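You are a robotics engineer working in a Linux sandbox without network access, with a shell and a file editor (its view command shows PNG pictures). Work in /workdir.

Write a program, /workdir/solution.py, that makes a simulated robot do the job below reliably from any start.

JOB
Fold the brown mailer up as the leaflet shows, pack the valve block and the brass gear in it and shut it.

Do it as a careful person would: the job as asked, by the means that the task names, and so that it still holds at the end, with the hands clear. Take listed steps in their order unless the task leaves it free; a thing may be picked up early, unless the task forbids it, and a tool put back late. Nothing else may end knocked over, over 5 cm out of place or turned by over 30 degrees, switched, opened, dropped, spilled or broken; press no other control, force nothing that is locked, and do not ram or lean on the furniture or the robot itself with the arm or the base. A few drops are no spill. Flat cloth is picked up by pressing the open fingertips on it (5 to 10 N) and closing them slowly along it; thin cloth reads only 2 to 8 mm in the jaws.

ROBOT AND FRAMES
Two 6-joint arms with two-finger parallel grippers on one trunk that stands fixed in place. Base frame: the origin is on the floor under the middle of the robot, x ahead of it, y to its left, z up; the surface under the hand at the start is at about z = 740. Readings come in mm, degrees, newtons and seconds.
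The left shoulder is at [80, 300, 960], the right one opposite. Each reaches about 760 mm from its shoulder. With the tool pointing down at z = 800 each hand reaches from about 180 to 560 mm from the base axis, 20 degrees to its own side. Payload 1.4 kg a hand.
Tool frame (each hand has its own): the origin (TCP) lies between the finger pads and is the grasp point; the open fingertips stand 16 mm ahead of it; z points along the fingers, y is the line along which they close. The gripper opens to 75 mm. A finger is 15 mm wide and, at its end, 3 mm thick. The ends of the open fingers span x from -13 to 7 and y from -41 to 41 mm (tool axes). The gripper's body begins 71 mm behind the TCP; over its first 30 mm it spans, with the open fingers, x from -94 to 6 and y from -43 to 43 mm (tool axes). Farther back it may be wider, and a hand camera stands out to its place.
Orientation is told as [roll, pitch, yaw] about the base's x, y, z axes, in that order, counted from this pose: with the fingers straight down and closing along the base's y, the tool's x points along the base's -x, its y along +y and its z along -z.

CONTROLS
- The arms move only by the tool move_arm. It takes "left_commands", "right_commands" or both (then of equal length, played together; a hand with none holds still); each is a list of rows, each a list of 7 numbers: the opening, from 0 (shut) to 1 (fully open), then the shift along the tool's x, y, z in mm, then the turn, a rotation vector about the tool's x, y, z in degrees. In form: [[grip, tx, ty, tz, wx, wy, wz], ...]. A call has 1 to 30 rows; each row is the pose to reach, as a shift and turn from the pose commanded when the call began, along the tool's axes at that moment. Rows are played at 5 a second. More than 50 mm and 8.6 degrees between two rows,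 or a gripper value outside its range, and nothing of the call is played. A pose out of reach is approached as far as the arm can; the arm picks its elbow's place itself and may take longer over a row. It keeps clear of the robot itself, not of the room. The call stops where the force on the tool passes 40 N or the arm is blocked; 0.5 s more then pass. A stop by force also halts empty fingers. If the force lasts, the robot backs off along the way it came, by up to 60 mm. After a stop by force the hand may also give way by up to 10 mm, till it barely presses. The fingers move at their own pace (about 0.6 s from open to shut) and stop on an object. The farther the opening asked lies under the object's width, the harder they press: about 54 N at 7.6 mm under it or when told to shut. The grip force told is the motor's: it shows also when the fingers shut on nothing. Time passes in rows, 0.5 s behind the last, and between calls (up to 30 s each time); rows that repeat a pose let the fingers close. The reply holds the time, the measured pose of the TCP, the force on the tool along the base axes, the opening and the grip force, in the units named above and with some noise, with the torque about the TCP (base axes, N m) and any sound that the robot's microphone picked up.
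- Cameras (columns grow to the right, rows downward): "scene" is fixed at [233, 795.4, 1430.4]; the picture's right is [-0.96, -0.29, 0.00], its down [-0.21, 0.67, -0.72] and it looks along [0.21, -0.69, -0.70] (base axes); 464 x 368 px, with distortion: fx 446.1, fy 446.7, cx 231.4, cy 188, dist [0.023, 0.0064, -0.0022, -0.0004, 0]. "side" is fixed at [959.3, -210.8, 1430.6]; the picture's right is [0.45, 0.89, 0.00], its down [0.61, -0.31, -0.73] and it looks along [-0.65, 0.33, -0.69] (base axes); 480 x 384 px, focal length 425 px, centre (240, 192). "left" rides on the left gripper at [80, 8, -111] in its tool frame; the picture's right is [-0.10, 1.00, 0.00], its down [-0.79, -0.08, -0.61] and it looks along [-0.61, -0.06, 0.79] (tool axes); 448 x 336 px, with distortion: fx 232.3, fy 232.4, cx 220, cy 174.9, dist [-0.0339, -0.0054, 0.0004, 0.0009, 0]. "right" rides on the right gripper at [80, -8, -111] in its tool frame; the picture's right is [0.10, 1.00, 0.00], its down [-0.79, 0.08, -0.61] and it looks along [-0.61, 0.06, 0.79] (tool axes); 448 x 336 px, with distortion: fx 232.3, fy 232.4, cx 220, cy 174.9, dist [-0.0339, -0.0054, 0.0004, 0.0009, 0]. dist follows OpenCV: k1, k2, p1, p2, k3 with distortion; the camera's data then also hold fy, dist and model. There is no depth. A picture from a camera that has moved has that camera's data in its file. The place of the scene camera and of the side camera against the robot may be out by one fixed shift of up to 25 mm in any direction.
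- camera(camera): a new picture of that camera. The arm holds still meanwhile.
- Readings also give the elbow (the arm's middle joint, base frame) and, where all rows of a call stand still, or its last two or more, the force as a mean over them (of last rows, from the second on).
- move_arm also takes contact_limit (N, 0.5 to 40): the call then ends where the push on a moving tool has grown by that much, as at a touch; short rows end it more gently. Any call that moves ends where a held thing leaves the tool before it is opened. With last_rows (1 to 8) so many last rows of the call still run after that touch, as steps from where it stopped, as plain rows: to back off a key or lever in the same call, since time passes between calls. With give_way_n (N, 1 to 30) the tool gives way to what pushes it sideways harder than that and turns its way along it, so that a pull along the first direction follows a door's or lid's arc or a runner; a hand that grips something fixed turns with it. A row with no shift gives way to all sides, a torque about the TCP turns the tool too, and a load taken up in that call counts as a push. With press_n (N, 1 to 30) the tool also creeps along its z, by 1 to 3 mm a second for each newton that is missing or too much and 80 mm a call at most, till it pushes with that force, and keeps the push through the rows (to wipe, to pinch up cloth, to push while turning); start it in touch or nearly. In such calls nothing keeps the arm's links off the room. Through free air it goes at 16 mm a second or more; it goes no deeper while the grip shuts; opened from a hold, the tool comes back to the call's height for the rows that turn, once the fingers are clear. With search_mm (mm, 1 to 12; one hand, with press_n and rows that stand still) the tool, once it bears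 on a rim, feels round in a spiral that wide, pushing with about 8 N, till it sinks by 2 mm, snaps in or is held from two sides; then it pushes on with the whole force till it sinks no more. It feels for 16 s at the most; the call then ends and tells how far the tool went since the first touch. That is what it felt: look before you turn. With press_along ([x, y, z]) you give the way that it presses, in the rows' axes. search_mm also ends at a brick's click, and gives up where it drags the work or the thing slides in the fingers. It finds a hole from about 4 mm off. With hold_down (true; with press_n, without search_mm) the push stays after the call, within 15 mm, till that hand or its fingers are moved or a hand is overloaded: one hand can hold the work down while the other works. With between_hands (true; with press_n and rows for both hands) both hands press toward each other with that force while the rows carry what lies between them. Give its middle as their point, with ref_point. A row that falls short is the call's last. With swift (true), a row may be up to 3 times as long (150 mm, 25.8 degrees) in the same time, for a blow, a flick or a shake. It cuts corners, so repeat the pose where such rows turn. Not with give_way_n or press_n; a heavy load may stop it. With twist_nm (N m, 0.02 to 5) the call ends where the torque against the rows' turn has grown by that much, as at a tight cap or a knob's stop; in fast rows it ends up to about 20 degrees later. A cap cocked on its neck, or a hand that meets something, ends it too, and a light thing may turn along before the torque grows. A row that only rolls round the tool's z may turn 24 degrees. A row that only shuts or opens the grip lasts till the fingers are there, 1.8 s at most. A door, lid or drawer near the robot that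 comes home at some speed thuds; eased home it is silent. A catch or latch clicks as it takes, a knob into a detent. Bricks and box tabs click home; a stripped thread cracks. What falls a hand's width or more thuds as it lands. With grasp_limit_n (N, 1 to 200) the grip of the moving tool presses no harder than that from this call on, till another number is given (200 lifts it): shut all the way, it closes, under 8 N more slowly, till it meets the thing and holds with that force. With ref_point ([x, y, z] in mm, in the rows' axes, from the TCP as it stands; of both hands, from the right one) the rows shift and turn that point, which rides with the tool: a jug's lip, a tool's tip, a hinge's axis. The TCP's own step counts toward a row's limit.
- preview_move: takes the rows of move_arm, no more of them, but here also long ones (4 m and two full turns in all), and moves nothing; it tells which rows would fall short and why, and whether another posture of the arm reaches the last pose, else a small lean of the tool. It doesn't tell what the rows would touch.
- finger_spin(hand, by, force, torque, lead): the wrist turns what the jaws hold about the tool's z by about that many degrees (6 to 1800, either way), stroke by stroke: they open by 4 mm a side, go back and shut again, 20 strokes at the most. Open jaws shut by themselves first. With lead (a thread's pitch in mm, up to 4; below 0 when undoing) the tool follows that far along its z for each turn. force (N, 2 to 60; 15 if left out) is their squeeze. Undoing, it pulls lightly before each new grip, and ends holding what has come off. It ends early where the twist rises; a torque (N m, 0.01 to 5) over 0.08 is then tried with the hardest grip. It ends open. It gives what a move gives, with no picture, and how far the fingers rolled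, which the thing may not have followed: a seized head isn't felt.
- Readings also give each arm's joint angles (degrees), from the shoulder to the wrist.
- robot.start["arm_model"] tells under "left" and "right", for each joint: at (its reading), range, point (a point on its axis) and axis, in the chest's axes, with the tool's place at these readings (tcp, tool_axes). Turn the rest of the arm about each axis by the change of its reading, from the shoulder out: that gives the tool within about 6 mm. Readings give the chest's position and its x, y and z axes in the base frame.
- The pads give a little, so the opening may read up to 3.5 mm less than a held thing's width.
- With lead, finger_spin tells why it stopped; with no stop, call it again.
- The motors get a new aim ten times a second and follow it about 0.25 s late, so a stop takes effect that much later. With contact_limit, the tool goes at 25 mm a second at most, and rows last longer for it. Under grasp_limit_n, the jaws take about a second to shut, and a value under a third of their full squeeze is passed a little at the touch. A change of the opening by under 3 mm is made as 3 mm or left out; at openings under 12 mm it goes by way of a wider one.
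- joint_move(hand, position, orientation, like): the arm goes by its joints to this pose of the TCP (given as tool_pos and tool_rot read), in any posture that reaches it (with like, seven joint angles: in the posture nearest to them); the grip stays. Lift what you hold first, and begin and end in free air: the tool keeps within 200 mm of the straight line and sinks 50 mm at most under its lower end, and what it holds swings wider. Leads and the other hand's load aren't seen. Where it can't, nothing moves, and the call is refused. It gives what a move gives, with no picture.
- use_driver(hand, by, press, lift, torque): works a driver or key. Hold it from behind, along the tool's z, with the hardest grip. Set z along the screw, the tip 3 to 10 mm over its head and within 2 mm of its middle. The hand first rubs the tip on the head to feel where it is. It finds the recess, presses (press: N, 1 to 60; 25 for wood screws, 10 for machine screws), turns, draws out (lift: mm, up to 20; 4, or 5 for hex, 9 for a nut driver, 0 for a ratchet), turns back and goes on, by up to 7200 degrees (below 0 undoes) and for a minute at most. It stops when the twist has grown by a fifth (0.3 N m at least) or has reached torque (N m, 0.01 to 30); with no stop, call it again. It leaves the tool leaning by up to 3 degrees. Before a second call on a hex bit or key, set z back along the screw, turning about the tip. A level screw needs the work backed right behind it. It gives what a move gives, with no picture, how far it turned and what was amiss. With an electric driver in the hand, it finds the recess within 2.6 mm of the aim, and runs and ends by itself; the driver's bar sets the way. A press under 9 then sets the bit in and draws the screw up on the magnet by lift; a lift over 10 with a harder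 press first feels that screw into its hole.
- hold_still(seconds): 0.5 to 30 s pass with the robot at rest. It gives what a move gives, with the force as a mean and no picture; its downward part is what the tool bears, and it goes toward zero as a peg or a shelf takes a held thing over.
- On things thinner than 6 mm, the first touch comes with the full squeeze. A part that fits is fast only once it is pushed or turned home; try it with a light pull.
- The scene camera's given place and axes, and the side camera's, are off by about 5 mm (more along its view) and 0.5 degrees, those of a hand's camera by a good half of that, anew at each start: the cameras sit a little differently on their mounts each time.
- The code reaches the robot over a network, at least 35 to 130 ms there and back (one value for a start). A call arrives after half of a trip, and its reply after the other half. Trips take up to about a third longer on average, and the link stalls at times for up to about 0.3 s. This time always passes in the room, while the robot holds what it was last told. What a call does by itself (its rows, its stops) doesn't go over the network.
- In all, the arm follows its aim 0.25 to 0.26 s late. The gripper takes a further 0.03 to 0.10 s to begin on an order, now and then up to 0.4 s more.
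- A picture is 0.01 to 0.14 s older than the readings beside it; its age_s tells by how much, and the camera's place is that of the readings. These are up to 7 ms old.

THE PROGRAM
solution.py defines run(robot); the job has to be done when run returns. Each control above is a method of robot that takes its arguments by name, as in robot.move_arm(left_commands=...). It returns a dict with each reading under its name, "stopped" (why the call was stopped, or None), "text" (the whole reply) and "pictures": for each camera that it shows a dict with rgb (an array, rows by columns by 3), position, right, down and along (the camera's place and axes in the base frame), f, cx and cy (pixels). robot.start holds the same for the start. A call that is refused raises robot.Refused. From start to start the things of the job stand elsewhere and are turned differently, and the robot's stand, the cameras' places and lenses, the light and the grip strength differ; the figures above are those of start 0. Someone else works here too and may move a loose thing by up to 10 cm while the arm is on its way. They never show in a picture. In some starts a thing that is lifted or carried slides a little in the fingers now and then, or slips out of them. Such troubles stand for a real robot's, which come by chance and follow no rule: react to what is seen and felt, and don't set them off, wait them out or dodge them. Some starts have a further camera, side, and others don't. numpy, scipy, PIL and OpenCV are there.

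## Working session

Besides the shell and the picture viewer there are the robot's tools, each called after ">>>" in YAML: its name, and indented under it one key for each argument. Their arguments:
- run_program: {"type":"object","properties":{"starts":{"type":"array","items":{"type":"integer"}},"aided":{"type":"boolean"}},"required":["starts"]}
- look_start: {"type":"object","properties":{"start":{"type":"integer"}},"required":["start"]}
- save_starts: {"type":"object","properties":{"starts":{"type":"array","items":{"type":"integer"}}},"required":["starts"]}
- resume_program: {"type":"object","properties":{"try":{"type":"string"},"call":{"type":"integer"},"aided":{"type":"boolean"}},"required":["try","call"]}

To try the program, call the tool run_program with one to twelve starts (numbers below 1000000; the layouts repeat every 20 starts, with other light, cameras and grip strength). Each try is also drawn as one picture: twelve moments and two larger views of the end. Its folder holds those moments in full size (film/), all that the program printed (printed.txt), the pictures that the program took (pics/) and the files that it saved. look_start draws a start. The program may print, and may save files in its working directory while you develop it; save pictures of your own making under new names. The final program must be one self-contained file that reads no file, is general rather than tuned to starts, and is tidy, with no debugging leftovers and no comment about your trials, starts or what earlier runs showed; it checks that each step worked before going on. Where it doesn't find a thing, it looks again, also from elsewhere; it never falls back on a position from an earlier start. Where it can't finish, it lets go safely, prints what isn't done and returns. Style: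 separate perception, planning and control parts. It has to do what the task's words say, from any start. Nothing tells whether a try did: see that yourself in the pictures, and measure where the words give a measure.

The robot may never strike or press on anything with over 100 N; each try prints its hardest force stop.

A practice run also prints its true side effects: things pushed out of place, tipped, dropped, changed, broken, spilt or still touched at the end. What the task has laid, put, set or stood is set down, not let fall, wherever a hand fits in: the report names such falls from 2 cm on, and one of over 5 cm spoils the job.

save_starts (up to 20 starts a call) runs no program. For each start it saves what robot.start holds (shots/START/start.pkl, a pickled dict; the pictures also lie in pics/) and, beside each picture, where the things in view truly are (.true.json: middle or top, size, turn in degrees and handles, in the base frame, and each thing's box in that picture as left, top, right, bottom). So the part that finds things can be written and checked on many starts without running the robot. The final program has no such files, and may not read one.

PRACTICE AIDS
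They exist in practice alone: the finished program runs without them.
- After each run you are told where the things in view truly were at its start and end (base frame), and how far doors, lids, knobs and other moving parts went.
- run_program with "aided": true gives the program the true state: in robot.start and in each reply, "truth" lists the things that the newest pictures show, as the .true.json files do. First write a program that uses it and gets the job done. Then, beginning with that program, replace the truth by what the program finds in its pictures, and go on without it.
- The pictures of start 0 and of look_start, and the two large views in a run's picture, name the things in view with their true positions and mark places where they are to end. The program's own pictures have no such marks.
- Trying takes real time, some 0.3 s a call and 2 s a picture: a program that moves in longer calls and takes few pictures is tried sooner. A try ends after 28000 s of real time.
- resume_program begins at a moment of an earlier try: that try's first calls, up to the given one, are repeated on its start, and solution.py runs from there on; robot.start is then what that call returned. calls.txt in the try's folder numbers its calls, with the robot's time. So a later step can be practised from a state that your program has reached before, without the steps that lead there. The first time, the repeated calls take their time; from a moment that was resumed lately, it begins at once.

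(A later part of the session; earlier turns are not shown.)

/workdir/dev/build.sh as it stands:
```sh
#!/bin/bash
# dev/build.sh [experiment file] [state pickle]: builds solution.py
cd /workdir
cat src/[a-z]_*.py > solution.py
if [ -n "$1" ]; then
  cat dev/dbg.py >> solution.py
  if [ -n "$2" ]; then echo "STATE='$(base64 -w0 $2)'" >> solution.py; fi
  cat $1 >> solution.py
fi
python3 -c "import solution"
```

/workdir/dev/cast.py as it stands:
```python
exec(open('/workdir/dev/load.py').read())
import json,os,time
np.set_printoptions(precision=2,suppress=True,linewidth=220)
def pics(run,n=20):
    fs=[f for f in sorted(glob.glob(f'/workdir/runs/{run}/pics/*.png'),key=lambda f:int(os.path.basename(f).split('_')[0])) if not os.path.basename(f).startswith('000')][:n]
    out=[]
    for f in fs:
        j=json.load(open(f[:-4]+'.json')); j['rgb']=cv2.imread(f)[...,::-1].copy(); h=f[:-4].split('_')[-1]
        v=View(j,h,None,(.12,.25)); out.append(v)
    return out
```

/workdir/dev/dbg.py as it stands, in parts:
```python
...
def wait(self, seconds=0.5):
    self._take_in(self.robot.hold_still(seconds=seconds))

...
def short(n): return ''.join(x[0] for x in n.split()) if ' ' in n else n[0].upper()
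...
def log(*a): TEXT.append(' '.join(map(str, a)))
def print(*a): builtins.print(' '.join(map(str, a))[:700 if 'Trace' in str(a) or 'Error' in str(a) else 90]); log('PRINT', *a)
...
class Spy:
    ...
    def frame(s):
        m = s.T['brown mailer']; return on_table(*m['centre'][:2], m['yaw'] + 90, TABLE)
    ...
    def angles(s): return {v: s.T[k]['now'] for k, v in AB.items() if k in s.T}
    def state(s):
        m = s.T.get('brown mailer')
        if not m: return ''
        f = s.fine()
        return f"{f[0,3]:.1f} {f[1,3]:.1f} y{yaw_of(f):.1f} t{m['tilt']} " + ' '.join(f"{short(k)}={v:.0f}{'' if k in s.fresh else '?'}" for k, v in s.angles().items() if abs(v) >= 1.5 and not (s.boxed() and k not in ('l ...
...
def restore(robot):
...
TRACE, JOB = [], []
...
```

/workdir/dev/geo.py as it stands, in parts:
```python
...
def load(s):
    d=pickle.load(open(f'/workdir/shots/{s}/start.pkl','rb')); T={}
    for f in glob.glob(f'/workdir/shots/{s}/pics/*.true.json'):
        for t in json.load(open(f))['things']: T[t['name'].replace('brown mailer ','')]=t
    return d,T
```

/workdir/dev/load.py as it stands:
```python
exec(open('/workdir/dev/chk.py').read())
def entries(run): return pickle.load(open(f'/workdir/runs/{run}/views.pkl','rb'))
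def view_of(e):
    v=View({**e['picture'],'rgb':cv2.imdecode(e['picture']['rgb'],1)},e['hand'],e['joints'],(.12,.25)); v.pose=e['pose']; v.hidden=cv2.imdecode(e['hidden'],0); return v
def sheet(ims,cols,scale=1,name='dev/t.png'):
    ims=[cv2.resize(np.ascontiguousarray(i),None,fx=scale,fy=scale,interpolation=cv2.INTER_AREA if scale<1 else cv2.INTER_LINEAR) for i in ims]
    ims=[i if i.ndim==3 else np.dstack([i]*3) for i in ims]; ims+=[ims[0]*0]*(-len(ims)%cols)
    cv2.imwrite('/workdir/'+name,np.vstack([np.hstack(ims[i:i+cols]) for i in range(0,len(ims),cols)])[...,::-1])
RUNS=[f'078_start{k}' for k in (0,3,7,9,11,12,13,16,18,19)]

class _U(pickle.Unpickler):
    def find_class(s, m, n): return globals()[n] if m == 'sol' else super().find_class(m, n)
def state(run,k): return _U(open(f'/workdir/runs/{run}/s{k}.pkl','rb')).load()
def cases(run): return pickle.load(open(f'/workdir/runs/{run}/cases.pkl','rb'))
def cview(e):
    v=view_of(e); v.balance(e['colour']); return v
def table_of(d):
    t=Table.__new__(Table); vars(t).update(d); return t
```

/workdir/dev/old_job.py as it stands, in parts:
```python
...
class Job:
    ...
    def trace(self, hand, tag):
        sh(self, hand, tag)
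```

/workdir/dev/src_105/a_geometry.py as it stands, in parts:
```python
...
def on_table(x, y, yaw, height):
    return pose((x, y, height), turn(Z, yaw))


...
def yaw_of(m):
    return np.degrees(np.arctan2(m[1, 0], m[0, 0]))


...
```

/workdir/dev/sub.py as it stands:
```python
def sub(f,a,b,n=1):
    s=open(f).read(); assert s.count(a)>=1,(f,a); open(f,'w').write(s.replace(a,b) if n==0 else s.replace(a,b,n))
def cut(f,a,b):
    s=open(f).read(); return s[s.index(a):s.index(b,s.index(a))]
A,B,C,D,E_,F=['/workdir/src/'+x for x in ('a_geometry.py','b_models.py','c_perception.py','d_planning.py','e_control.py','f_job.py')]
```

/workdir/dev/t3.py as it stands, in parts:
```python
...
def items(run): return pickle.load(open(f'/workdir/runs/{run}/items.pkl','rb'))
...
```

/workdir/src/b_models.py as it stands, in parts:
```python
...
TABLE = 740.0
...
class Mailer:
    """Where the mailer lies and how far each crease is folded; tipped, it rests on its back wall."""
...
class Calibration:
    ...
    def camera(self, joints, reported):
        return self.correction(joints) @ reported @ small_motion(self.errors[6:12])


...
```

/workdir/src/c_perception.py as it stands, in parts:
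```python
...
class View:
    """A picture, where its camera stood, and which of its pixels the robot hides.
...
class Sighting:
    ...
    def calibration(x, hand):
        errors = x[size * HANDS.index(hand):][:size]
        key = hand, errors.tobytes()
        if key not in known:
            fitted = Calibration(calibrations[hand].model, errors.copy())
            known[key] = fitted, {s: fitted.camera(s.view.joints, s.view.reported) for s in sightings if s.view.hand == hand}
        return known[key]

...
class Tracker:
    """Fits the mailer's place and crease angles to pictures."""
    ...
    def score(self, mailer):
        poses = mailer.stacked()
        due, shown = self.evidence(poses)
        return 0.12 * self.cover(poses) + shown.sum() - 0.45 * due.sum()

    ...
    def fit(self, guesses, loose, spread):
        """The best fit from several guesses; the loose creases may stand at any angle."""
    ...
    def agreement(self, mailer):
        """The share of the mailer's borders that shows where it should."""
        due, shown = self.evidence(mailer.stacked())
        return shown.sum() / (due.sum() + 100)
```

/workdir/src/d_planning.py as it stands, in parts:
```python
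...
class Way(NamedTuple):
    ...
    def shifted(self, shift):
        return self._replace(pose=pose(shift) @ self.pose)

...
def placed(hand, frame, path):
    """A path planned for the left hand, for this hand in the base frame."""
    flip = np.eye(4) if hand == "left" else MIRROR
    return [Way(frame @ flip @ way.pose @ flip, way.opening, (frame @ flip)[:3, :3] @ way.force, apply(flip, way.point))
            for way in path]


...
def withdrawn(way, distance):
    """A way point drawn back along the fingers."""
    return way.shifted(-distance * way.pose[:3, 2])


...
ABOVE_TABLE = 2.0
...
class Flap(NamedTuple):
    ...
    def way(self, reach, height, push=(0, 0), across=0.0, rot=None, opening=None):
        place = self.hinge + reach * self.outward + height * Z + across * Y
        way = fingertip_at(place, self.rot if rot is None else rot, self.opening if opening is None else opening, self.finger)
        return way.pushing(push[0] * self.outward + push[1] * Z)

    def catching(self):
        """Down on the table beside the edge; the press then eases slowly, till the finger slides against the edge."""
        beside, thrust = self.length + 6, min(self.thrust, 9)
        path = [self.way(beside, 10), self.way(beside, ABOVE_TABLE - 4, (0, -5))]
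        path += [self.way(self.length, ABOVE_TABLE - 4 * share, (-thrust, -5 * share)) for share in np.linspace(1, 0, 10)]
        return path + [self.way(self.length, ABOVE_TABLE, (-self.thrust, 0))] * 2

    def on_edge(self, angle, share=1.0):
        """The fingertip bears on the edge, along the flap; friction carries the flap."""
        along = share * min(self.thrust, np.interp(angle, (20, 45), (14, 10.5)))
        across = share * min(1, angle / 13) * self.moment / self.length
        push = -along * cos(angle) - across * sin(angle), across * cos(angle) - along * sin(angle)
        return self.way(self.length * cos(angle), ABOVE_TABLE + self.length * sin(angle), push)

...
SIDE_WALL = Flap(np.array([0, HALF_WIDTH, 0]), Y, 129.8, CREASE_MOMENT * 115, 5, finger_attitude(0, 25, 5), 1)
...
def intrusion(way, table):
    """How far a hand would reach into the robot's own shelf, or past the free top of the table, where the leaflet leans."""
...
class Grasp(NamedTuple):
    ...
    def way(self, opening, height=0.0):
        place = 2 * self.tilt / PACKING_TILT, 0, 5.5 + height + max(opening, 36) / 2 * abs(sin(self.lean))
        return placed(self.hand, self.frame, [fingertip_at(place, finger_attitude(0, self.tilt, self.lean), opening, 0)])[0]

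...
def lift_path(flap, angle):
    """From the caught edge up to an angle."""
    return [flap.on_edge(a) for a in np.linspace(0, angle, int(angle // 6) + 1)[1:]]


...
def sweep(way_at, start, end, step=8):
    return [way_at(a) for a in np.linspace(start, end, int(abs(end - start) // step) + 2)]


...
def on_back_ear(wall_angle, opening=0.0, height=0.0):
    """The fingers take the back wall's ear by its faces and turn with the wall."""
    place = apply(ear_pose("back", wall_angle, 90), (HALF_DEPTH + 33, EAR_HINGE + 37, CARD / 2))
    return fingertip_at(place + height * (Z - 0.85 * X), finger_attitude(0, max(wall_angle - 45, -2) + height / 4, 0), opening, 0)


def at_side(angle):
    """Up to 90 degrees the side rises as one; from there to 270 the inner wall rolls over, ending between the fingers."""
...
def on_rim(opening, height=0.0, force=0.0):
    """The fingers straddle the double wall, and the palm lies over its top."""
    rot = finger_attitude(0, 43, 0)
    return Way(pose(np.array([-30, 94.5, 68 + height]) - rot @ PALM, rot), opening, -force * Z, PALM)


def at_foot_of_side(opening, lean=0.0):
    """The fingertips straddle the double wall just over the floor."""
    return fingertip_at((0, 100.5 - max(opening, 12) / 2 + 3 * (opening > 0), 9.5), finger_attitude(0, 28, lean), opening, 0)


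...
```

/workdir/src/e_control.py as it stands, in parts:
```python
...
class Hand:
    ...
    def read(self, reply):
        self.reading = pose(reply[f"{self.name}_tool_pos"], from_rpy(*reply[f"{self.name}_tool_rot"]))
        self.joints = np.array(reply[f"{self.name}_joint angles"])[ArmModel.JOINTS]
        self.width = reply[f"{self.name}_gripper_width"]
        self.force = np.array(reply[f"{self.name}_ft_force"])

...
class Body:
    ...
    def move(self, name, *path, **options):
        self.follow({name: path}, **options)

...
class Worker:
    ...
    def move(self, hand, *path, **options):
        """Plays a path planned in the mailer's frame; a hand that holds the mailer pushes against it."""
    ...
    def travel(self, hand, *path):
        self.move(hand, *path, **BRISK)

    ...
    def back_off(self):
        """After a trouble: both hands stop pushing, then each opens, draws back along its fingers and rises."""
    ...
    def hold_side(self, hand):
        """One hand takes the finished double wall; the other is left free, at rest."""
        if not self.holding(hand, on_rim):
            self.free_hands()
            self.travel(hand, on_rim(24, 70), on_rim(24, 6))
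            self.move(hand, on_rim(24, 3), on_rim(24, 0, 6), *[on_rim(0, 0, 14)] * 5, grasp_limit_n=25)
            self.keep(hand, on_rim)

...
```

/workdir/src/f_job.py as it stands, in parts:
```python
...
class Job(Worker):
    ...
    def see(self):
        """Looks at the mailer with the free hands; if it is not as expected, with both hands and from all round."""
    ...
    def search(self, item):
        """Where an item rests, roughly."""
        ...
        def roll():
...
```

>>> resume_program:
  try: "103_start52"
  call: 379
  aided: true

```text
start 52: the program ran to its end; ended at 814 s after 4 calls; force stops 0; side effects: mailer left side is still touched; mailer left inner is still touched; mailer left roll is still touched; picture: runs/110_start52/film.png
truly, at the start (base frame, mm): brown mailer middle [424.0, 66.0, 741.0], turned -86.0 degrees; valve block middle [588.0, 263.0, 748.0], turned 150.0 degrees; brown mailer inside top [428.0, 67.0, 743.0], turned -86.0 degrees; brass gear middle [579.0, -185.0, 748.0], turned -55.0 degrees; brown mailer left wall top middle [414.0, 231.0, 741.0], turned to 0.0 degrees (shut 90.0, open 0.0); brown mailer left front ear middle [330.0, 180.0, 741.0], turned to -0.0 degrees (shut 90.0, open 0.0); brown mailer left inner wall middle [411.0, 265.0, 741.0], turned to 0.0 degrees (shut 90.0, open 0.0); brown mailer left outer wall middle [416.0, 196.0, 741.0], turned to -0.0 degrees (shut 90.0, open 0.0); brown mailer left back ear middle [503.0, 192.0, 741.0], turned to 0.0 degrees (shut 90.0, open 0.0); brown mailer front wall middle [337.0, 61.0, 741.0], turned to 0.0 degrees (shut 90.0, open 0.0); brown mailer back wall middle [512.0, 72.0, 741.0], turned to -0.0 degrees (shut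 90.0, open 0.0); brown mailer left lid wing middle [592.0, 188.0, 741.0], turned to 0.0 degrees (shut 90.0, open 0.0); brown mailer lid middle [599.0, 78.0, 741.0], turned to -0.0 degrees (shut 90.0, open 0.0); brown mailer right front ear middle [346.0, -59.0, 741.0], turned to -0.0 degrees (shut 90.0, open 0.0); brown mailer right outer wall middle [433.0, -63.0, 741.0], turned to -0.0 degrees (shut 90.0, open 0.0); brown mailer right back ear middle [519.0, -48.0, 741.0], turned to 0.0 degrees (shut 90.0, open 0.0)
truly, at the end (base frame, mm): brown mailer middle [384.0, 2.0, 742.0], turned -91.0 degrees; valve block middle [443.0, 383.0, 748.0], turned 163.0 degrees; brown mailer inside top [388.0, 2.0, 743.0], turned -91.0 degrees; brass gear middle [426.0, -396.0, 748.0], turned -69.0 degrees; brown mailer left outer wall middle [386.0, 101.0, 773.0], turned to 90.3 degrees (shut 90.0, open 0.0); brown mailer left inner wall middle [386.0, 94.0, 773.0], turned to 88.9 degrees (shut 90.0, open 0.0); brown mailer right inner wall middle [380.0, -197.0, 742.0], turned to 0.4 degrees (shut 90.0, open 0.0); brown mailer left back ear middle [417.0, 97.0, 771.0], turned to 89.8 degrees (shut 90.0, open 0.0); brown mailer left front ear middle [354.0, 98.0, 772.0], turned to 89.8 degrees (shut 90.0, open 0.0); brown mailer left wall top middle [386.0, 97.0, 804.0], turned to 91.6 degrees (shut 90.0, open 0.0); brown mailer right wall top middle [380.0, -162.0, 742.0], turned to 0.0 degrees (shut 90.0, open 0.0); brown mailer right outer wall middle [381.0, -128.0, 742.0], turned to 0.0 degrees (shut 90.0, open 0.0); brown mailer back wall middle [440.0, 1.0, 773.0], turned to 90.7 degrees (shut 90.0, open 0.0); brown mailer left lid wing middle [443.0, 111.0, 860.0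], turned to -1.4 degrees (shut 90.0, open 0.0); brown mailer right front ear middle [350.0, -92.0, 772.0], turned to 88.6 degrees (shut 90.0, open 0.0); brown mailer front wall middle [327.0, 4.0, 773.0], turned to 89.5 degrees (shut 90.0, open 0.0)
truly, parts that move: brown mailer left wall top turns from 90 (shut) to 0 (open) degrees: 0 at the start, 0 to 97.3 on the way, 91.6 at the end; brown mailer left front ear turns from 90 (shut) to 0 (open) degrees: -0 at the start, -69.3 to 172 on the way, 89.8 at the end; brown mailer left inner wall turns from 90 (shut) to 0 (open) degrees: 0 at the start, 0 to 107.6 on the way, 88.9 at the end; brown mailer left outer wall turns from 90 (shut) to 0 (open) degrees: -0 at the start, -0 to 90.4 on the way, 90.3 at the end; brown mailer left back ear turns from 90 (shut) to 0 (open) degrees: 0 at the start, 0 to 157.9 on the way, 89.8 at the end; brown mailer front wall turns from 90 (shut) to 0 (open) degrees: 0 at the start, 0 to 158.7 on the way, 89.5 at the end; brown mailer back wall turns from 90 (shut) to 0 (open) degrees: -0 at the start, -0 to 91.2 on the way, 90.7 at the end; brown mailer left lid wing turns from 90 (shut) to 0 (open) degrees: 0 at the start, -1.5 to 0 on the way, -1.4 at the end
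```

```bash
cd /workdir && cat runs/110_start52/log.txt; ls runs/110_start52/pics | grep png
```

```text
left tip [15.2 93.2  7.5] P [  2.4  -2.2 -10. ] F [ 0.2  2.4 13.3] w 8.9 q [ 37.6  31.5 129.1 -12.6 113.5  29.4] cal [-0.4  0.9  0.5 -4.2 -1.5 -1.2  1.3 -3.1  1.8  0.   0.1  0.1  0.5 -0.  -1.4 -0.  -1.3  0. ]
axes [[-0.75, 0.01, -0.66], [0.01, 1.0, 0.0], [0.66, -0.01, -0.75]]
right tip [  -8.  -237.7    1.6] P [ 0.2  3.8 -6. ] F [ 0.4 -3.1  5.1] w 74.9 q [ 17.9  24.6 133.9   0.6  95.   20.1] cal [-0.2  1.   0.5 -3.1  0.1 -0.3 -2.1 -1.2  0.2  0.2 -0.   0.  -0.5  0.  -0.6  0.1 -1.1 -0. ]
axes [[-0.91, 0.04, -0.41], [0.02, 1.0, 0.05], [0.41, 0.04, -0.91]]
384.0 2.4 y-1.3 t0 F=90 B=91 lfe=90 lbe=90 lo=90 lr=92 li=89 rfe=89 rbe=88?
{'left wall top': ([386.0, 97.0, 804.0], [386.0, 100.0, 805.0]), 'left inner wall': ([386.0, 94.0, 773.0], [386.0, 94.0, 804.0]), 'left outer wall': ([386.0, 101.0, 773.0], [386.0, 101.0, 742.0]), 'front wall': ([327.0, 4.0, 773.0], [328.0, 4.0, 741.0]), 'back wall': ([440.0, 1.0, 773.0], [440.0, 1.0, 742.0]), 'right outer wall': ([381.0, -128.0, 742.0], [382.0, -96.0, 742.0]), 'right inner wall': ([380.0, -197.0, 742.0], [380.0, -166.0, 742.0]), 'right wall top': ([380.0, -162.0, 742.0], [381.0, -159.0, 742.0])}
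432_scene.png
434_right.png
435_left.png
```

```bash
cd /workdir && cat > dev/x53.py <<'E'
def trial(job, hand, flap, crease, dz, rise, angle):
    sh_ = lambda path: [w.shifted(dz * Z) for w in path]
    job.travel(hand, flap.way(flap.length + 6, 55, across=15), flap.way(flap.length + 6, 20))
    job.move(hand, *sh_(flap.catching() + [flap.on_edge(np.degrees(r / flap.length)) for r in np.arange(0.5, rise + 0.1, 0.5)]), step=4)
    lag = job.body[hand].lag
    job.move(hand, *sh_(lift_path(flap, angle)), step=7)
    spy = job.body.robot; spy.camera(camera=hand); job.body.wait(); a = spy.angles()
    log('TRIAL', crease, 'dz', dz, 'rise', rise, 'lag', lag, 'angle', a.get(crease))
    job.move(hand, *sh_([flap.on_edge(2, 0.3), flap.on_edge(2, 0), flap.on_edge(2, 0).shifted(12 * flap.outward)]))
def main(robot):
    job = restore(robot); JOB[:] = [job]; job.step = 9
    job.see(); job.hold_side('left')
    for dz in (-6, -4.5, -3, 0, 2, 3.5):
        for rise in (0, 5): trial(job, 'right', SIDE_WALL, 'right outer', dz, rise, 9)
    job.back_off()
E
dev/build.sh dev/x53.py runs/105_start52/s9.pkl
```

```text
(no output)
```

>>> resume_program:
  try: "105_start52"
  call: 369
  aided: true

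```text
start 52: the program ran to its end; ended at 738 s after 13 calls; force stops 1, the hardest at 45 N; side effects: mailer left side is still touched; mailer left inner is still touched; mailer left roll is still touched; picture: runs/111_start52/film.png
truly, at the start (base frame, mm): brown mailer middle [424.0, 66.0, 741.0], turned -86.0 degrees; valve block middle [588.0, 263.0, 748.0], turned 150.0 degrees; brown mailer inside top [428.0, 67.0, 743.0], turned -86.0 degrees; brass gear middle [579.0, -185.0, 748.0], turned -55.0 degrees; brown mailer left wall top middle [414.0, 231.0, 741.0], turned to 0.0 degrees (shut 90.0, open 0.0); brown mailer left front ear middle [330.0, 180.0, 741.0], turned to -0.0 degrees (shut 90.0, open 0.0); brown mailer left inner wall middle [411.0, 265.0, 741.0], turned to 0.0 degrees (shut 90.0, open 0.0); brown mailer left outer wall middle [416.0, 196.0, 741.0], turned to -0.0 degrees (shut 90.0, open 0.0); brown mailer left back ear middle [503.0, 192.0, 741.0], turned to 0.0 degrees (shut 90.0, open 0.0); brown mailer front wall middle [337.0, 61.0, 741.0], turned to 0.0 degrees (shut 90.0, open 0.0); brown mailer back wall middle [512.0, 72.0, 741.0], turned to -0.0 degrees (shut 90.0, open 0.0); brown mailer left lid wing middle [592.0, 188.0, 741.0], turned to 0.0 degrees (shut 90.0, open 0.0); brown mailer lid middle [599.0, 78.0, 741.0], turned to -0.0 degrees (shut 90.0, open 0.0); brown mailer right front ear middle [346.0, -59.0, 741.0], turned to -0.0 degrees (shut 90.0, open 0.0); brown mailer right outer wall middle [433.0, -63.0, 741.0], turned to -0.0 degrees (shut 90.0, open 0.0); brown mailer right back ear middle [519.0, -48.0, 741.0], turned to 0.0 degrees (shut 90.0, open 0.0)
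truly, at the end (base frame, mm): brown mailer middle [383.0, 5.0, 742.0], turned -90.0 degrees; valve block middle [428.0, 395.0, 748.0], turned -180.0 degrees; brown mailer inside top [387.0, 5.0, 743.0], turned -90.0 degrees; brass gear middle [425.0, -395.0, 748.0], turned -70.0 degrees; brown mailer left outer wall middle [383.0, 103.0, 773.0], turned to 90.3 degrees (shut 90.0, open 0.0); brown mailer left inner wall middle [383.0, 96.0, 773.0], turned to 88.9 degrees (shut 90.0, open 0.0); brown mailer right inner wall middle [384.0, -194.0, 743.0], turned to 0.7 degrees (shut 90.0, open 0.0); brown mailer left back ear middle [414.0, 100.0, 771.0], turned to 89.8 degrees (shut 90.0, open 0.0); brown mailer left front ear middle [351.0, 100.0, 772.0], turned to 89.8 degrees (shut 90.0, open 0.0); brown mailer left wall top middle [383.0, 99.0, 804.0], turned to 91.6 degrees (shut 90.0, open 0.0); brown mailer right wall top middle [383.0, -160.0, 742.0], turned to 1.1 degrees (shut 90.0, open 0.0); brown mailer right outer wall middle [383.0, -125.0, 742.0], turned to 0.1 degrees (shut 90.0, open 0.0); brown mailer back wall middle [439.0, 5.0, 773.0], turned to 90.7 degrees (shut 90.0, open 0.0); brown mailer left lid wing middle [437.0, 115.0, 860.0], turned to -0.5 degrees (shut 90.0, open 0.0); brown mailer right front ear middle [351.0, -91.0, 772.0], turned to 88.1 degrees (shut 90.0, open 0.0); brown mailer front wall middle [326.0, 5.0, 773.0], turned to 89.3 degrees (shut 90.0, open 0.0)
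truly, parts that move: brown mailer left wall top turns from 90 (shut) to 0 (open) degrees: 0 at the start, 0 to 92.2 on the way, 91.6 at the end; brown mailer left front ear turns from 90 (shut) to 0 (open) degrees: -0 at the start, -69.7 to 172 on the way, 89.8 at the end; brown mailer left inner wall turns from 90 (shut) to 0 (open) degrees: 0 at the start, 0 to 107 on the way, 88.9 at the end; brown mailer left outer wall turns from 90 (shut) to 0 (open) degrees: -0 at the start, -0 to 90.4 on the way, 90.3 at the end; brown mailer left back ear turns from 90 (shut) to 0 (open) degrees: 0 at the start, 0 to 156.8 on the way, 89.8 at the end; brown mailer front wall turns from 90 (shut) to 0 (open) degrees: 0 at the start, 0 to 158.8 on the way, 89.3 at the end; brown mailer back wall turns from 90 (shut) to 0 (open) degrees: -0 at the start, -0 to 91.3 on the way, 90.7 at the end; brown mailer left lid wing turns from 90 (shut) to 0 (open) degrees: 0 at the start, -0.5 to 0 on the way, -0.5 at the end
^^^^^^^^^^^^^^^^^^^^^^^^^^^^^^^^^^
  File "solution.py", line 1445, in move
    self.body.
```

```bash
cd /workdir && grep "TRIAL\|PRINT" runs/111_start52/log.txt
```

```text
PRINT ^^^^^^^^^^^^^^^^^^^^^^^^^^^^^^^^^^
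```

```bash
cd /workdir && sed -i 's/for dz in (-6, -4.5, -3, 0, 2, 3.5):/for dz in (4.5, 3, 1.5, 0, -1.5, -2.5, -3.3):/' dev/x53.py && dev/build.sh dev/x53.py runs/105_start52/s9.pkl; tail -3 runs/111_start52/trace.txt | cut -c1-150; grep EXTRA runs/111_start52/log.txt | cut -c1-300
```

```text
380 hold_side:1657 l at=-30,94,68 err=-6.3,3.8,-8.1 ff=0,0,-14 P=1,-1,-14 F=16 w=9 >> y=5
381 trial:2365 r at=0,-234,20 err=-1.7,-1.6,-0.6 ff=0,0,0 P=0,0,-2 F=3 w=75 | l at=-30,94,68 err=-6.2,3.8,-8.1 ff=0,0,-14 P=1,-1,-14 F=16 w=9 >> 
382 trial:2366 r at=-0,-228,-4 err=-2.5,-9.3,4.8 ff=0,5,0 P=7,-1,-18 F=19 w=75 | l at=-30,94,68 err=-5.4,3.0,-7.1 ff=-0,-4,-14 P=2,-1,-3 F=7 w=9 >> 
  #382 EXTRA main:2376>trial:2366 {} stopped in row 11 (right hand): the force on the tool passed its limit at 45 N (the readings are from after the stop); the commanded pose is now the measured one
```

>>> resume_program:
  try: "105_start52"
  call: 369
  aided: true

```text
start 52: the program ran to its end; ended at 898 s after 104 calls; force stops 0; side effects: none; picture: runs/112_start52/film.png
truly, at the start (base frame, mm): brown mailer middle [424.0, 66.0, 741.0], turned -86.0 degrees; valve block middle [588.0, 263.0, 748.0], turned 150.0 degrees; brown mailer inside top [428.0, 67.0, 743.0], turned -86.0 degrees; brass gear middle [579.0, -185.0, 748.0], turned -55.0 degrees; brown mailer left wall top middle [414.0, 231.0, 741.0], turned to 0.0 degrees (shut 90.0, open 0.0); brown mailer left front ear middle [330.0, 180.0, 741.0], turned to -0.0 degrees (shut 90.0, open 0.0); brown mailer left inner wall middle [411.0, 265.0, 741.0], turned to 0.0 degrees (shut 90.0, open 0.0); brown mailer left outer wall middle [416.0, 196.0, 741.0], turned to -0.0 degrees (shut 90.0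, open 0.0); brown mailer left back ear middle [503.0, 192.0, 741.0], turned to 0.0 degrees (shut 90.0, open 0.0); brown mailer front wall middle [337.0, 61.0, 741.0], turned to 0.0 degrees (shut 90.0, open 0.0); brown mailer back wall middle [512.0, 72.0, 741.0], turned to -0.0 degrees (shut 90.0, open 0.0); brown mailer left lid wing middle [592.0, 188.0, 741.0], turned to 0.0 degrees (shut 90.0, open 0.0); brown mailer lid middle [599.0, 78.0, 741.0], turned to -0.0 degrees (shut 90.0, open 0.0); brown mailer right front ear middle [346.0, -59.0, 741.0], turned to -0.0 degrees (shut 90.0, open 0.0); brown mailer right outer wall middle [433.0, -63.0, 741.0], turned to -0.0 degrees (shut 90.0, open 0.0); brown mailer right back ear middle [519.0, -48.0, 741.0], turned to 0.0 degrees (shut 90.0, open 0.0)
truly, at the end (base frame, mm): brown mailer middle [388.0, 2.0, 741.0], turned -89.0 degrees; valve block middle [428.0, 395.0, 748.0], turned -180.0 degrees; brown mailer inside top [392.0, 2.0, 743.0], turned -89.0 degrees; brass gear middle [425.0, -395.0, 748.0], turned -70.0 degrees; brown mailer right inner wall middle [391.0, -197.0, 743.0], turned to 1.2 degrees (shut 90.0, open 0.0); brown mailer left lid wing middle [442.0, 113.0, 860.0], turned to -0.5 degrees (shut 90.0, open 0.0); brown mailer right lid wing middle [445.0, -107.0, 860.0], turned to 0.0 degrees (shut 90.0, open 0.0); brown mailer right wall top middle [390.0, -163.0, 742.0], turned to 1.1 degrees (shut 90.0, open 0.0); brown mailer left wall top middle [387.0, 97.0, 805.0], turned to 90.0 degrees (shut 90.0, open 0.0); brown mailer right front ear middle [357.0, -94.0, 772.0], turned to 88.0 degrees (shut 90.0, open 0.0); brown mailer left outer wall middle [387.0, 101.0, 773.0], turned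 to 89.6 degrees (shut 90.0, open 0.0); brown mailer right outer wall middle [390.0, -128.0, 742.0], turned to 0.4 degrees (shut 90.0, open 0.0); brown mailer left inner wall middle [387.0, 93.0, 774.0], turned to 89.3 degrees (shut 90.0, open 0.0); brown mailer right back ear middle [420.0, -93.0, 771.0], turned to 88.0 degrees (shut 90.0, open 0.0); brown mailer tuck flap middle [443.0, 3.0, 942.0], turned to -0.8 degrees (shut 90.0, open 0.0); brown mailer lid middle [443.0, 3.0, 859.0], turned to 0.2 degrees (shut 90.0, open 0.0)
truly, parts that move: brown mailer left wall top turns from 90 (shut) to 0 (open) degrees: 0 at the start, 0 to 91.3 on the way, 90 at the end; brown mailer left front ear turns from 90 (shut) to 0 (open) degrees: -0 at the start, -0 to 89.9 on the way, 89.9 at the end; brown mailer left inner wall turns from 90 (shut) to 0 (open) degrees: 0 at the start, 0 to 89.3 on the way, 89.3 at the end; brown mailer left outer wall turns from 90 (shut) to 0 (open) degrees: -0 at the start, -0 to 90.4 on the way, 89.6 at the end; brown mailer left back ear turns from 90 (shut) to 0 (open) degrees: 0 at the start, 0 to 89.9 on the way, 89.9 at the end; brown mailer front wall turns from 90 (shut) to 0 (open) degrees: 0 at the start, 0 to 89.3 on the way, 89.3 at the end; brown mailer back wall turns from 90 (shut) to 0 (open) degrees: -0 at the start, -0 to 91 on the way, 90.4 at the end; brown mailer left lid wing turns from 90 (shut) to 0 (open) degrees: 0 at the start, -0.5 to 0 on the way, -0.5 at the end
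```

```bash
cd /workdir && R=$(ls -d runs/*_start52 | tail -1); echo $R; grep "TRIAL\|PRINT" $R/log.txt
```

```text
runs/112_start52
TRIAL right outer dz 4.5 rise 0 lag [ 5.5 -2.5  0.9] angle 6.4
TRIAL right outer dz 4.5 rise 5 lag [ 2.9 -2.7  0.4] angle 6.9
TRIAL right outer dz 3 rise 0 lag [ 5.3 -2.   0.9] angle 6.5
TRIAL right outer dz 3 rise 5 lag [ 2.9 -2.   1.1] angle 6.2
TRIAL right outer dz 1.5 rise 0 lag [ 4.6 -1.3  0.9] angle 5.9
TRIAL right outer dz 1.5 rise 5 lag [ 3.1 -1.6  0.2] angle 5.9
TRIAL right outer dz 0 rise 0 lag [ 5.2 -0.8 -0.3] angle 5.3
TRIAL right outer dz 0 rise 5 lag [ 1.9 -1.3  0.4] angle 5.0
TRIAL right outer dz -1.5 rise 0 lag [ 4.1  5.3 -1.3] angle 3.9
TRIAL right outer dz -1.5 rise 5 lag [ 1.7 -1.2 -0.3] angle 4.8
TRIAL right outer dz -2.5 rise 0 lag [ 3.9  5.9 -2. ] angle 4.3
TRIAL right outer dz -2.5 rise 5 lag [ 2.1 -1.   0.8] angle 3.7
TRIAL right outer dz -3.3 rise 0 lag [ 3.4  4.6 -2.6] angle 4.8
TRIAL right outer dz -3.3 rise 5 lag [ 2.4 -0.8  0.1] angle 4.7
```

```bash
cd /workdir && cat > dev/t6.py <<'E'
import glob,re,sys
for f in sorted(sum((glob.glob(f'runs/{r}_*/trace.txt') for r in sys.argv[1:]),[])):
    L=open(f).read().split('\n')
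    for i,l in enumerate(L):
        m=re.search(r'lift_edge:\d+ ([lr]) at=(-?\d+),(-?\d+),([2-7]) err=(\S+) ff=\S+ P=(\S+)',l)
        if m and i+2<len(L):
            kind='F' if int(m[2])<-100 else 'E' if int(m[2])>50 else 'S'+m[1]
            n=re.search(r'err=(\S+)',L[i+1])[1]
            res=' '.join(re.findall(r'(?:F|lbe|lo|ro)=\d+',' '.join(x.split('>>')[-1] for x in L[i+1:i+3] if '>>' in x)))
            if kind=='F' or not res: print(f.split('/')[1][:3],f.split('/')[1][9:],kind,m[5],'P',m[6],'->',n,res)
E
python3 dev/t6.py 100 101 105
```

```text
100 0 F 6.9,1.3,2.7 P 14,0,3 -> 2.4,1.6,-4.0 F=52 F=22
100 12 F 8.2,-2.7,2.1 P 14,1,3 -> 27.9,-6.2,0.7 F=79 F=38
100 12 Sr -2.6,6.0,0.3 P 2,4,1 -> 0.8,16.5,0.1 
100 18 F 8.9,-1.5,2.2 P 13,2,4 -> 28.5,-5.6,0.8 F=79 F=38
100 19 F 9.4,-2.8,2.1 P 13,0,4 -> 24.3,-4.4,1.4 F=74 F=36
100 2 F 6.3,1.8,2.2 P 12,-0,4 -> 43.9,-9.9,3.1 F=5
100 2 F 8.1,0.9,3.0 P 11,3,2 -> 25.1,-1.9,-0.3 F=76 F=37
100 3 F 8.0,2.5,3.1 P 13,-1,4 -> 42.5,-9.8,1.8 
100 3 F 9.0,3.2,2.3 P 13,-1,3 -> 24.1,-1.4,-0.9 F=74 F=36
100 3 Sr -6.3,-0.0,-0.8 P 1,4,2 -> 0.6,16.3,-1.3 
100 4 F 7.7,-0.3,1.5 P 14,-1,3 -> 43.9,-9.2,2.0 
100 4 F 8.3,-0.7,2.6 P 14,-1,1 -> 29.4,-6.1,1.1 F=81 F=39
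100 9 F 7.7,2.0,3.6 P 14,1,4 -> 42.2,-8.5,2.6 F=0
100 9 F 7.1,2.7,3.5 P 15,-1,3 -> 43.1,-8.8,2.5 
100 9 F 7.7,2.4,4.2 P 12,3,1 -> 26.5,-3.0,-0.5 F=78 F=37
101 21 F 7.1,0.7,2.1 P 14,-2,3 -> 42.3,-10.6,3.3 
101 21 F 7.1,0.2,1.3 P 12,2,2 -> 23.4,-1.7,-1.6 F=75 F=36
101 25 F 7.9,1.9,3.6 P 12,3,3 -> 43.3,-8.9,2.8 
101 25 F 7.3,1.5,3.0 P 15,-0,2 -> 29.3,-4.8,0.9 F=82 F=39
101 26 F 7.1,0.7,1.9 P 14,1,4 -> 43.5,-9.3,3.4 
101 26 F 7.3,0.4,3.3 P 15,-1,3 -> 25.4,-2.9,1.7 F=77 F=37
101 26 Sr -5.6,-0.9,-0.2 P 0,2,-1 -> 0.4,17.2,-1.8 
101 27 F 6.7,0.8,2.3 P 14,1,4 -> 42.9,-9.9,1.6 
101 27 F 6.7,-0.5,1.8 P 13,0,5 -> 42.7,-9.6,2.2 F=5
101 27 F 7.7,0.1,2.1 P 15,1,1 -> 27.7,-7.4,0.2 F=80 F=38
101 28 F 8.3,-0.7,3.1 P 14,-1,2 -> 38.7,-10.3,-1.8 F=2
101 28 F 8.5,-1.4,2.7 P 13,2,3 -> 17.1,-2.9,-6.7 F=66 F=58
101 31 F 8.9,1.5,1.3 P 13,1,4 -> 43.3,-11.6,3.5 F=4
101 31 F 9.7,1.9,2.4 P 14,0,2 -> 23.9,-1.0,0.7 F=74 F=35
101 33 F 7.5,-1.2,2.0 P 15,1,4 -> 44.4,-11.3,2.3 
101 33 F 8.0,-0.4,1.9 P 14,2,3 -> 27.2,-3.8,-0.4 F=78 F=37
101 34 F 7.1,1.2,2.4 P 13,3,3 -> 43.1,-11.0,2.7 
101 34 F 6.6,1.3,2.5 P 11,5,0 -> 29.1,-3.8,1.3 F=82 F=39
101 36 F 7.7,3.1,2.3 P 14,1,3 -> 44.2,-10.2,3.9 
101 36 F 7.6,3.1,3.1 P 12,3,2 -> 25.9,-1.9,0.4 F=77 F=37
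101 36 Sr -4.0,1.2,0.2 P 0,4,1 -> 0.2,17.0,-1.5 
101 39 F 9.1,-2.8,2.7 P 11,4,2 -> 26.4,-4.3,0.1 F=76 F=36
105 42 F 7.3,1.3,2.5 P 15,-0,3 -> 10.8,1.4,2.1 F=62 F=26
105 49 F 7.1,3.1,3.5 P 11,2,2 -> 43.2,-9.5,2.6 
105 49 F 7.3,2.6,3.1 P 14,-0,2 -> 24.9,-0.2,1.8 F=77 F=37
105 52 F 8.4,-5.1,2.5 P 9,5,2 -> 28.2,-7.5,0.9 F=79 F=38
```

```bash
cd /workdir && cat > dev/e1.py <<'E'
exec(open('dev/sub.py').read())
sub(D,'''        """Down on the table beside the edge; the press then eases slowly, till the finger slides against the edge."""''','''        """Down on the table beside the edge; the finger then eases off and rises slowly, so that it slides against the edge."""''')
sub(D,'''        return path + [self.way(self.length, ABOVE_TABLE, (-self.thrust, 0))] * 2
''','''        return path + [self.on_edge(np.degrees(rise / self.length)) for rise in np.linspace(0, 5, 11)]
''')
E
python3 dev/e1.py; grep -n "^def at_side" -B22 -A42 src/d_planning.py | cut -d- -f2- | cut -c1-170; cat > dev/t7.py <<'E'
exec(open('/workdir/dev/load.py').read())
P={'ear':('right',[on_back_ear(43,40,80),on_back_ear(43,40,40),on_back_ear(43,40),on_back_ear(76),on_back_ear(90)]),
 'letgo':('right',[on_back_ear(90)._replace(opening=36).shifted(s) for s in ((0,0,0),(-10,0,35),(-20,0,57),(-30,0,80))]),
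 'side':('left',[withdrawn(at_side(8),60).shifted(40*Z),withdrawn(at_side(8),35)]+sweep(at_side,8,255)),
 'foot':('left',[at_foot_of_side(34,7),at_foot_of_side(20),on_rim(24,6),on_rim(24,70),on_rim(34,6)])}
for x in (358,364,369,380):
  for yaw in (-5,0,5):
    print(x,yaw,{k:round(max(intrusion(w,None) for w in placed(h,on_table(x,0,yaw,TABLE),p))) for k,(h,p) in P.items()})
E
python3 dev/t7.py; grep -h "^=== 8" -A12 runs/10[015]_*/log.txt | grep "SEE" | awk '{print $4,$6}' | tr '\n' ';'
```

```text
    return Mailer(np.eye(4), {wall: wall_angle, f"left {wall} ear": angle}).panel_poses()[f"left {wall} ear"]


def at_ear(wall, wall_angle, angle):
    """Shut fingers on the outer face of the left ear of the front or back wall."""
    panel, lever = ear_pose(wall, wall_angle, angle), 40
    if wall == "front":
        u, gap = -HALF_DEPTH - np.interp(angle, (60, 120), (12, 20)), 5.5
        rot = finger_attitude(-90, np.interp(angle, (60, 130), (42, 38)), np.interp(angle, (0, 150), (-8, 8)))
    else:
        u, gap = HALF_DEPTH + np.interp(angle, (20, 90), (36, 25)), 4
        rot = finger_attitude(0, np.interp(angle, (20, 100), (12, 32)), np.interp(angle, (10, 90, 150), (62, 30, 25)))
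    place = apply(panel, (u, EAR_HINGE + lever, -gap))
    return fingertip_at(place, rot).pushing(panel[:3, 2] * CREASE_MOMENT * 58 / lever)


def on_back_ear(wall_angle, opening=0.0, height=0.0):
    """The fingers take the back wall's ear by its faces and turn with the wall."""
    place = apply(ear_pose("back", wall_angle, 90), (HALF_DEPTH + 33, EAR_HINGE + 37, CARD / 2))
    return fingertip_at(place + height * (Z - 0.85 * X), finger_attitude(0, max(wall_angle - 45, -2) + height / 4, 0), opening, 0)


387:def at_side(angle):
    """Up to 90 degrees the side rises as one; from there to 270 the inner wall rolls over, ending between the fingers."""
    bend = max(angle - 90, 0)
    angles = {"left outer": min(angle, 90), "left rim": min(bend, 90), "left inner": max(bend - 90, 0)}
    panel = Mailer(np.eye(4), angles).panel_poses()["left inner"]
    lever = np.interp(angle, (40, 90), (45, 34))
    rot = finger_attitude(0, np.interp(angle, (10, 70, 150), (12, 30, 38)), np.interp(angle, (10, 90, 180, 250), (62, 22, 18, 0)))
    place = apply(panel, (0, 168.1 + lever, -np.interp(angle, (90, 180, 230), (5, 3, 0))))
    across = (HALF_WIDTH + CARD / 2 - place[1]) / rot[1, 1]
    opening = np.interp(angle, (90, 130), (0, 60)) if angle < 180 else min(60, across + 2)
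    force = CREASE_MOMENT * 112 / (lever + np.interp(angle, (90, 105), (70, 3))) * panel[:3, 2]
    if angle > 180:
        force[1] = -np.interp(angle, (180, 240), (0, 2))
    return fingertip_at(place, rot, opening, -1).pushing(force)


def on_rim(opening, height=0.0, force=0.0):
    """The fingers straddle the double wall, and the palm lies over its top."""
    rot = finger_attitude(0, 43, 0)
    return Way(pose(np.array([-30, 94.5, 68 + height]) - rot @ PALM, rot), opening, -force * Z, PALM)


def at_foot_of_side(opening, lean=0.0):
    """The fingertips straddle the double wall just over the floor."""
    return fingertip_at((0, 100.5 - max(opening, 12) / 2 + 3 * (opening > 0), 9.5), finger_attitude(0, 28, lean), opening, 0)


def lid_panel(name, lid=0.0, tuck=0.0, wing=0.0):
    return Mailer(np.eye(4), {"back": 90, "lid": lid, "tuck": tuck, "left wing": wing}).panel_poses()[name]


LID_ROOT, LID_END = HALF_DEPTH + WALL, HALF_DEPTH + WALL + LID


def on_front_wall(opening):
    return fingertip_at((-HALF_DEPTH, 25, 38), finger_attitude(-90, 30, 0), opening, 0)


def at_wing(angle):
    """The near finger pushes the wing round; the far one comes up behind the lid and bears against it."""
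    panel, lever = lid_panel("left wing", wing=angle), 36
    rot = finger_attitude(-90, np.interp(angle, (0, 60, 115), (52, 58, 76)), 0)
    place = apply(panel, (LID_ROOT + 50, HALF_LID + lever, -np.interp(angle, (0, 90), (5, 0))))
358 -5 {'ear': -14, 'letgo': -4, 'side': -16, 'foot': -30}
358 0 {'ear': -23, 'letgo': -5, 'side': -10, 'foot': -23}
358 5 {'ear': -30, 'letgo': -10, 'side': 1, 'foot': -13}
364 -5 {'ear': -20, 'letgo': -5, 'side': -22, 'foot': -36}
364 0 {'ear': -29, 'letgo': -9, 'side': -16, 'foot': -29}
364 5 {'ear': -36, 'letgo': -16, 'side': -5, 'foot': -19}
369 -5 {'ear': -25, 'letgo': -5, 'side': -27, 'foot': -41}
369 0 {'ear': -34, 'letgo': -14, 'side': -21, 'foot': -34}
369 5 {'ear': -41, 'letgo': -21, 'side': -10, 'foot': -24}
380 -5 {'ear': -36, 'letgo': -16, 'side': -38, 'foot': -52}
380 0 {'ear': -45, 'letgo': -25, 'side': -32, 'foot': -45}
380 5 {'ear': -52, 'letgo': -28, 'side': -21, 'foot': -35}
378.2 y-0.0;361.6 y0.3;362.4 y-0.3;377.4 y-0.2;376.2 y-0.0;376.8 y0.0;379.8 y0.0;378.4 y-0.9;378.6 y0.2;382.6 y-0.2;380.4 y0.3;379.4 y-0.3;376.6 y0.2;382.2 y0.6;380.2 y0.0;381.8 y0.0;378.4 y-0.2;378.8 y0.0;380.8 y-0.6;378.6 y-0.3;380.8 y0.0;
```

```bash
cd /workdir && awk '{printf "%s:%s ", $1, ($4=="camera"?"C":substr($2,1,length($2)-2))}' runs/103_start49/calls.txt | cut -c2500-3300; echo; cat > dev/t8.py <<'E'
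exec(open('/workdir/dev/cast.py').read())
s=sys.argv[1]; ns=list(map(int,sys.argv[2:]))
job=state(f'105_start{s}',9)['job']; c=[c for c in cases(f'105_start{s}') if c['step']==8][-1]
ims=[]
for n in ns:
    V=[]
    for k,e in zip((0,1,3,4),c['views']):
        f=glob.glob(f'runs/103_start{s}/pics/{n+k}_*.png')[0]; j=json.load(open(f[:-4]+'.json')); j['rgb']=cv2.imread(f)[...,::-1].copy()
        v=View(j,e['hand'],e['joints'],e['colour']); v.hidden=cview(e).hidden; v.pose=job.body[e['hand']].calibration.camera(e['joints'],v.reported); V.append(v)
    T=Tracker(V)
    for g in c['guesses']:
        m=T.fit([Mailer(*g)],c['loose'],c['spread'])
        print(n,m.frame[:2,3],round(yaw_of(m.frame),1),{short(k):round(v) for k,v in m.angles.items() if abs(v)>2},round(T.score(m)),round(T.agreement(m),2))
    ims+=[v.rgb for v in V]
sheet(ims,4,0.8,'pics/roll.png')
E
ls runs/103_start52/pics | grep png | sed -n '88,104p' | tr '\n' ' '
```

```text
2:C 353:C 354:767 355:781 356:783 357:C 358:C 359:787 360:C 361:C 362:791 363:805 364:808 365:811 366:815 367:819 368:822 369:823 370:826 371:827 372:C 373:831 374:C 375:835 376:841 377:848 378:850 379:852 380:853 381:855 382:859 383:861 384:864 385:865 386:868 387:870 388:871 389:873 390:875 391:877 392:879 393:C 394:C 395:883 396:C 397:C 398:887 399:901 400:C 401:902 402:C 403:903 404:C 405:904 406:C 407:905 408:C 409:907 410:C 411:910 412:C 413:912 414:913 415:916 416:918 417:920 418:921 419:923 420:925 421:927 422:929 423:C 424:C 425:933 426:C 427:C 428:937 429:940 430:C 431:942 432:944 433:946 434:C 435:948 436:C 437:951 438:C 439:953 440:954 441:957 442:959 443:961 444:962 445:965 446:966 447:968 448:970 449:C 450:C 451:974 452:C 453:C 454:978 455:981 456:C 457:983 458:985 459:987 460

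393_right.png 397_left.png 398_right.png 400_left.png 401_right.png 413_right.png 415_right.png 425_right.png 427_right.png 436_right.png 438_right.png 448_right.png 450_right.png 460_right.png 462_right.png 471_right.png 473_right.png 
```

```bash
cd /workdir && python3 - <<'E'
exec(open('dev/sub.py').read())
sub('dev/t8.py',"f=glob.glob(f'runs/103_start{s}/pics/{n+k}_*.png')[0];","f=PIC[n+k];")
sub('dev/t8.py',"ims=[]","""ims=[]
PIC=dict(zip([int(l.split()[0]) for l in open(f'runs/103_start{s}/calls.txt') if 'camera' in l],[f for f in sorted(glob.glob(f'runs/103_start{s}/pics/*.png')) if '/000' not in f]))""")
E
python3 dev/t8.py 49 349 357; python3 dev/t8.py 52 340 348
```

```text
349 [380.66  -0.77] 0.6 {'front': 89, 'back': 90, 'lfe': 90, 'lbe': 80, 'lo': 89, 'lr': 93, 'li': 97, 'rfe': 84, 'rbe': 88} 5984 0.52
349 [381.06   0.71] 0.4 {'front': 88, 'back': 90, 'lfe': 94, 'lbe': 82, 'lo': 126, 'lr': 138, 'li': 95, 'rfe': 80, 'rbe': 86} 5683 0.47
357 [380.73   1.54] 0.4 {'front': 89, 'back': 90, 'lfe': 90, 'lbe': 82, 'lo': 93, 'lr': 107, 'li': 79, 'rfe': 91, 'rbe': 85} 5969 0.51
357 [380.92   0.85] 0.4 {'front': 88, 'back': 90, 'lfe': 91, 'lbe': 82, 'lo': 125, 'lr': 133, 'li': 100, 'rfe': 80, 'rbe': 86} 5701 0.48
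340 [381.44  -1.46] -2.1 {'front': 88, 'back': 92, 'lid': -2, 'lfe': 86, 'lbe': 82, 'lo': 88, 'lr': 77, 'li': 114, 'rfe': 89, 'rbe': 88} 5225 0.57
340 [381.69  -0.55] -2.3 {'front': 88, 'back': 90, 'lfe': 98, 'lbe': 80, 'lo': 138, 'lr': 8, 'li': 4, 'rfe': 85, 'rbe': 86} 4316 0.44
348 [381.27  -1.46] -2.2 {'front': 88, 'back': 91, 'lfe': 89, 'lbe': 81, 'lo': 87, 'lr': 80, 'li': 112, 'rfe': 89, 'rbe': 88} 5332 0.6
348 [381.3   -1.42] -2.2 {'front': 88, 'back': 91, 'lfe': 92, 'lbe': 80, 'lo': 87, 'lr': 79, 'li': 113, 'rfe': 88, 'rbe': 87} 5325 0.6
```

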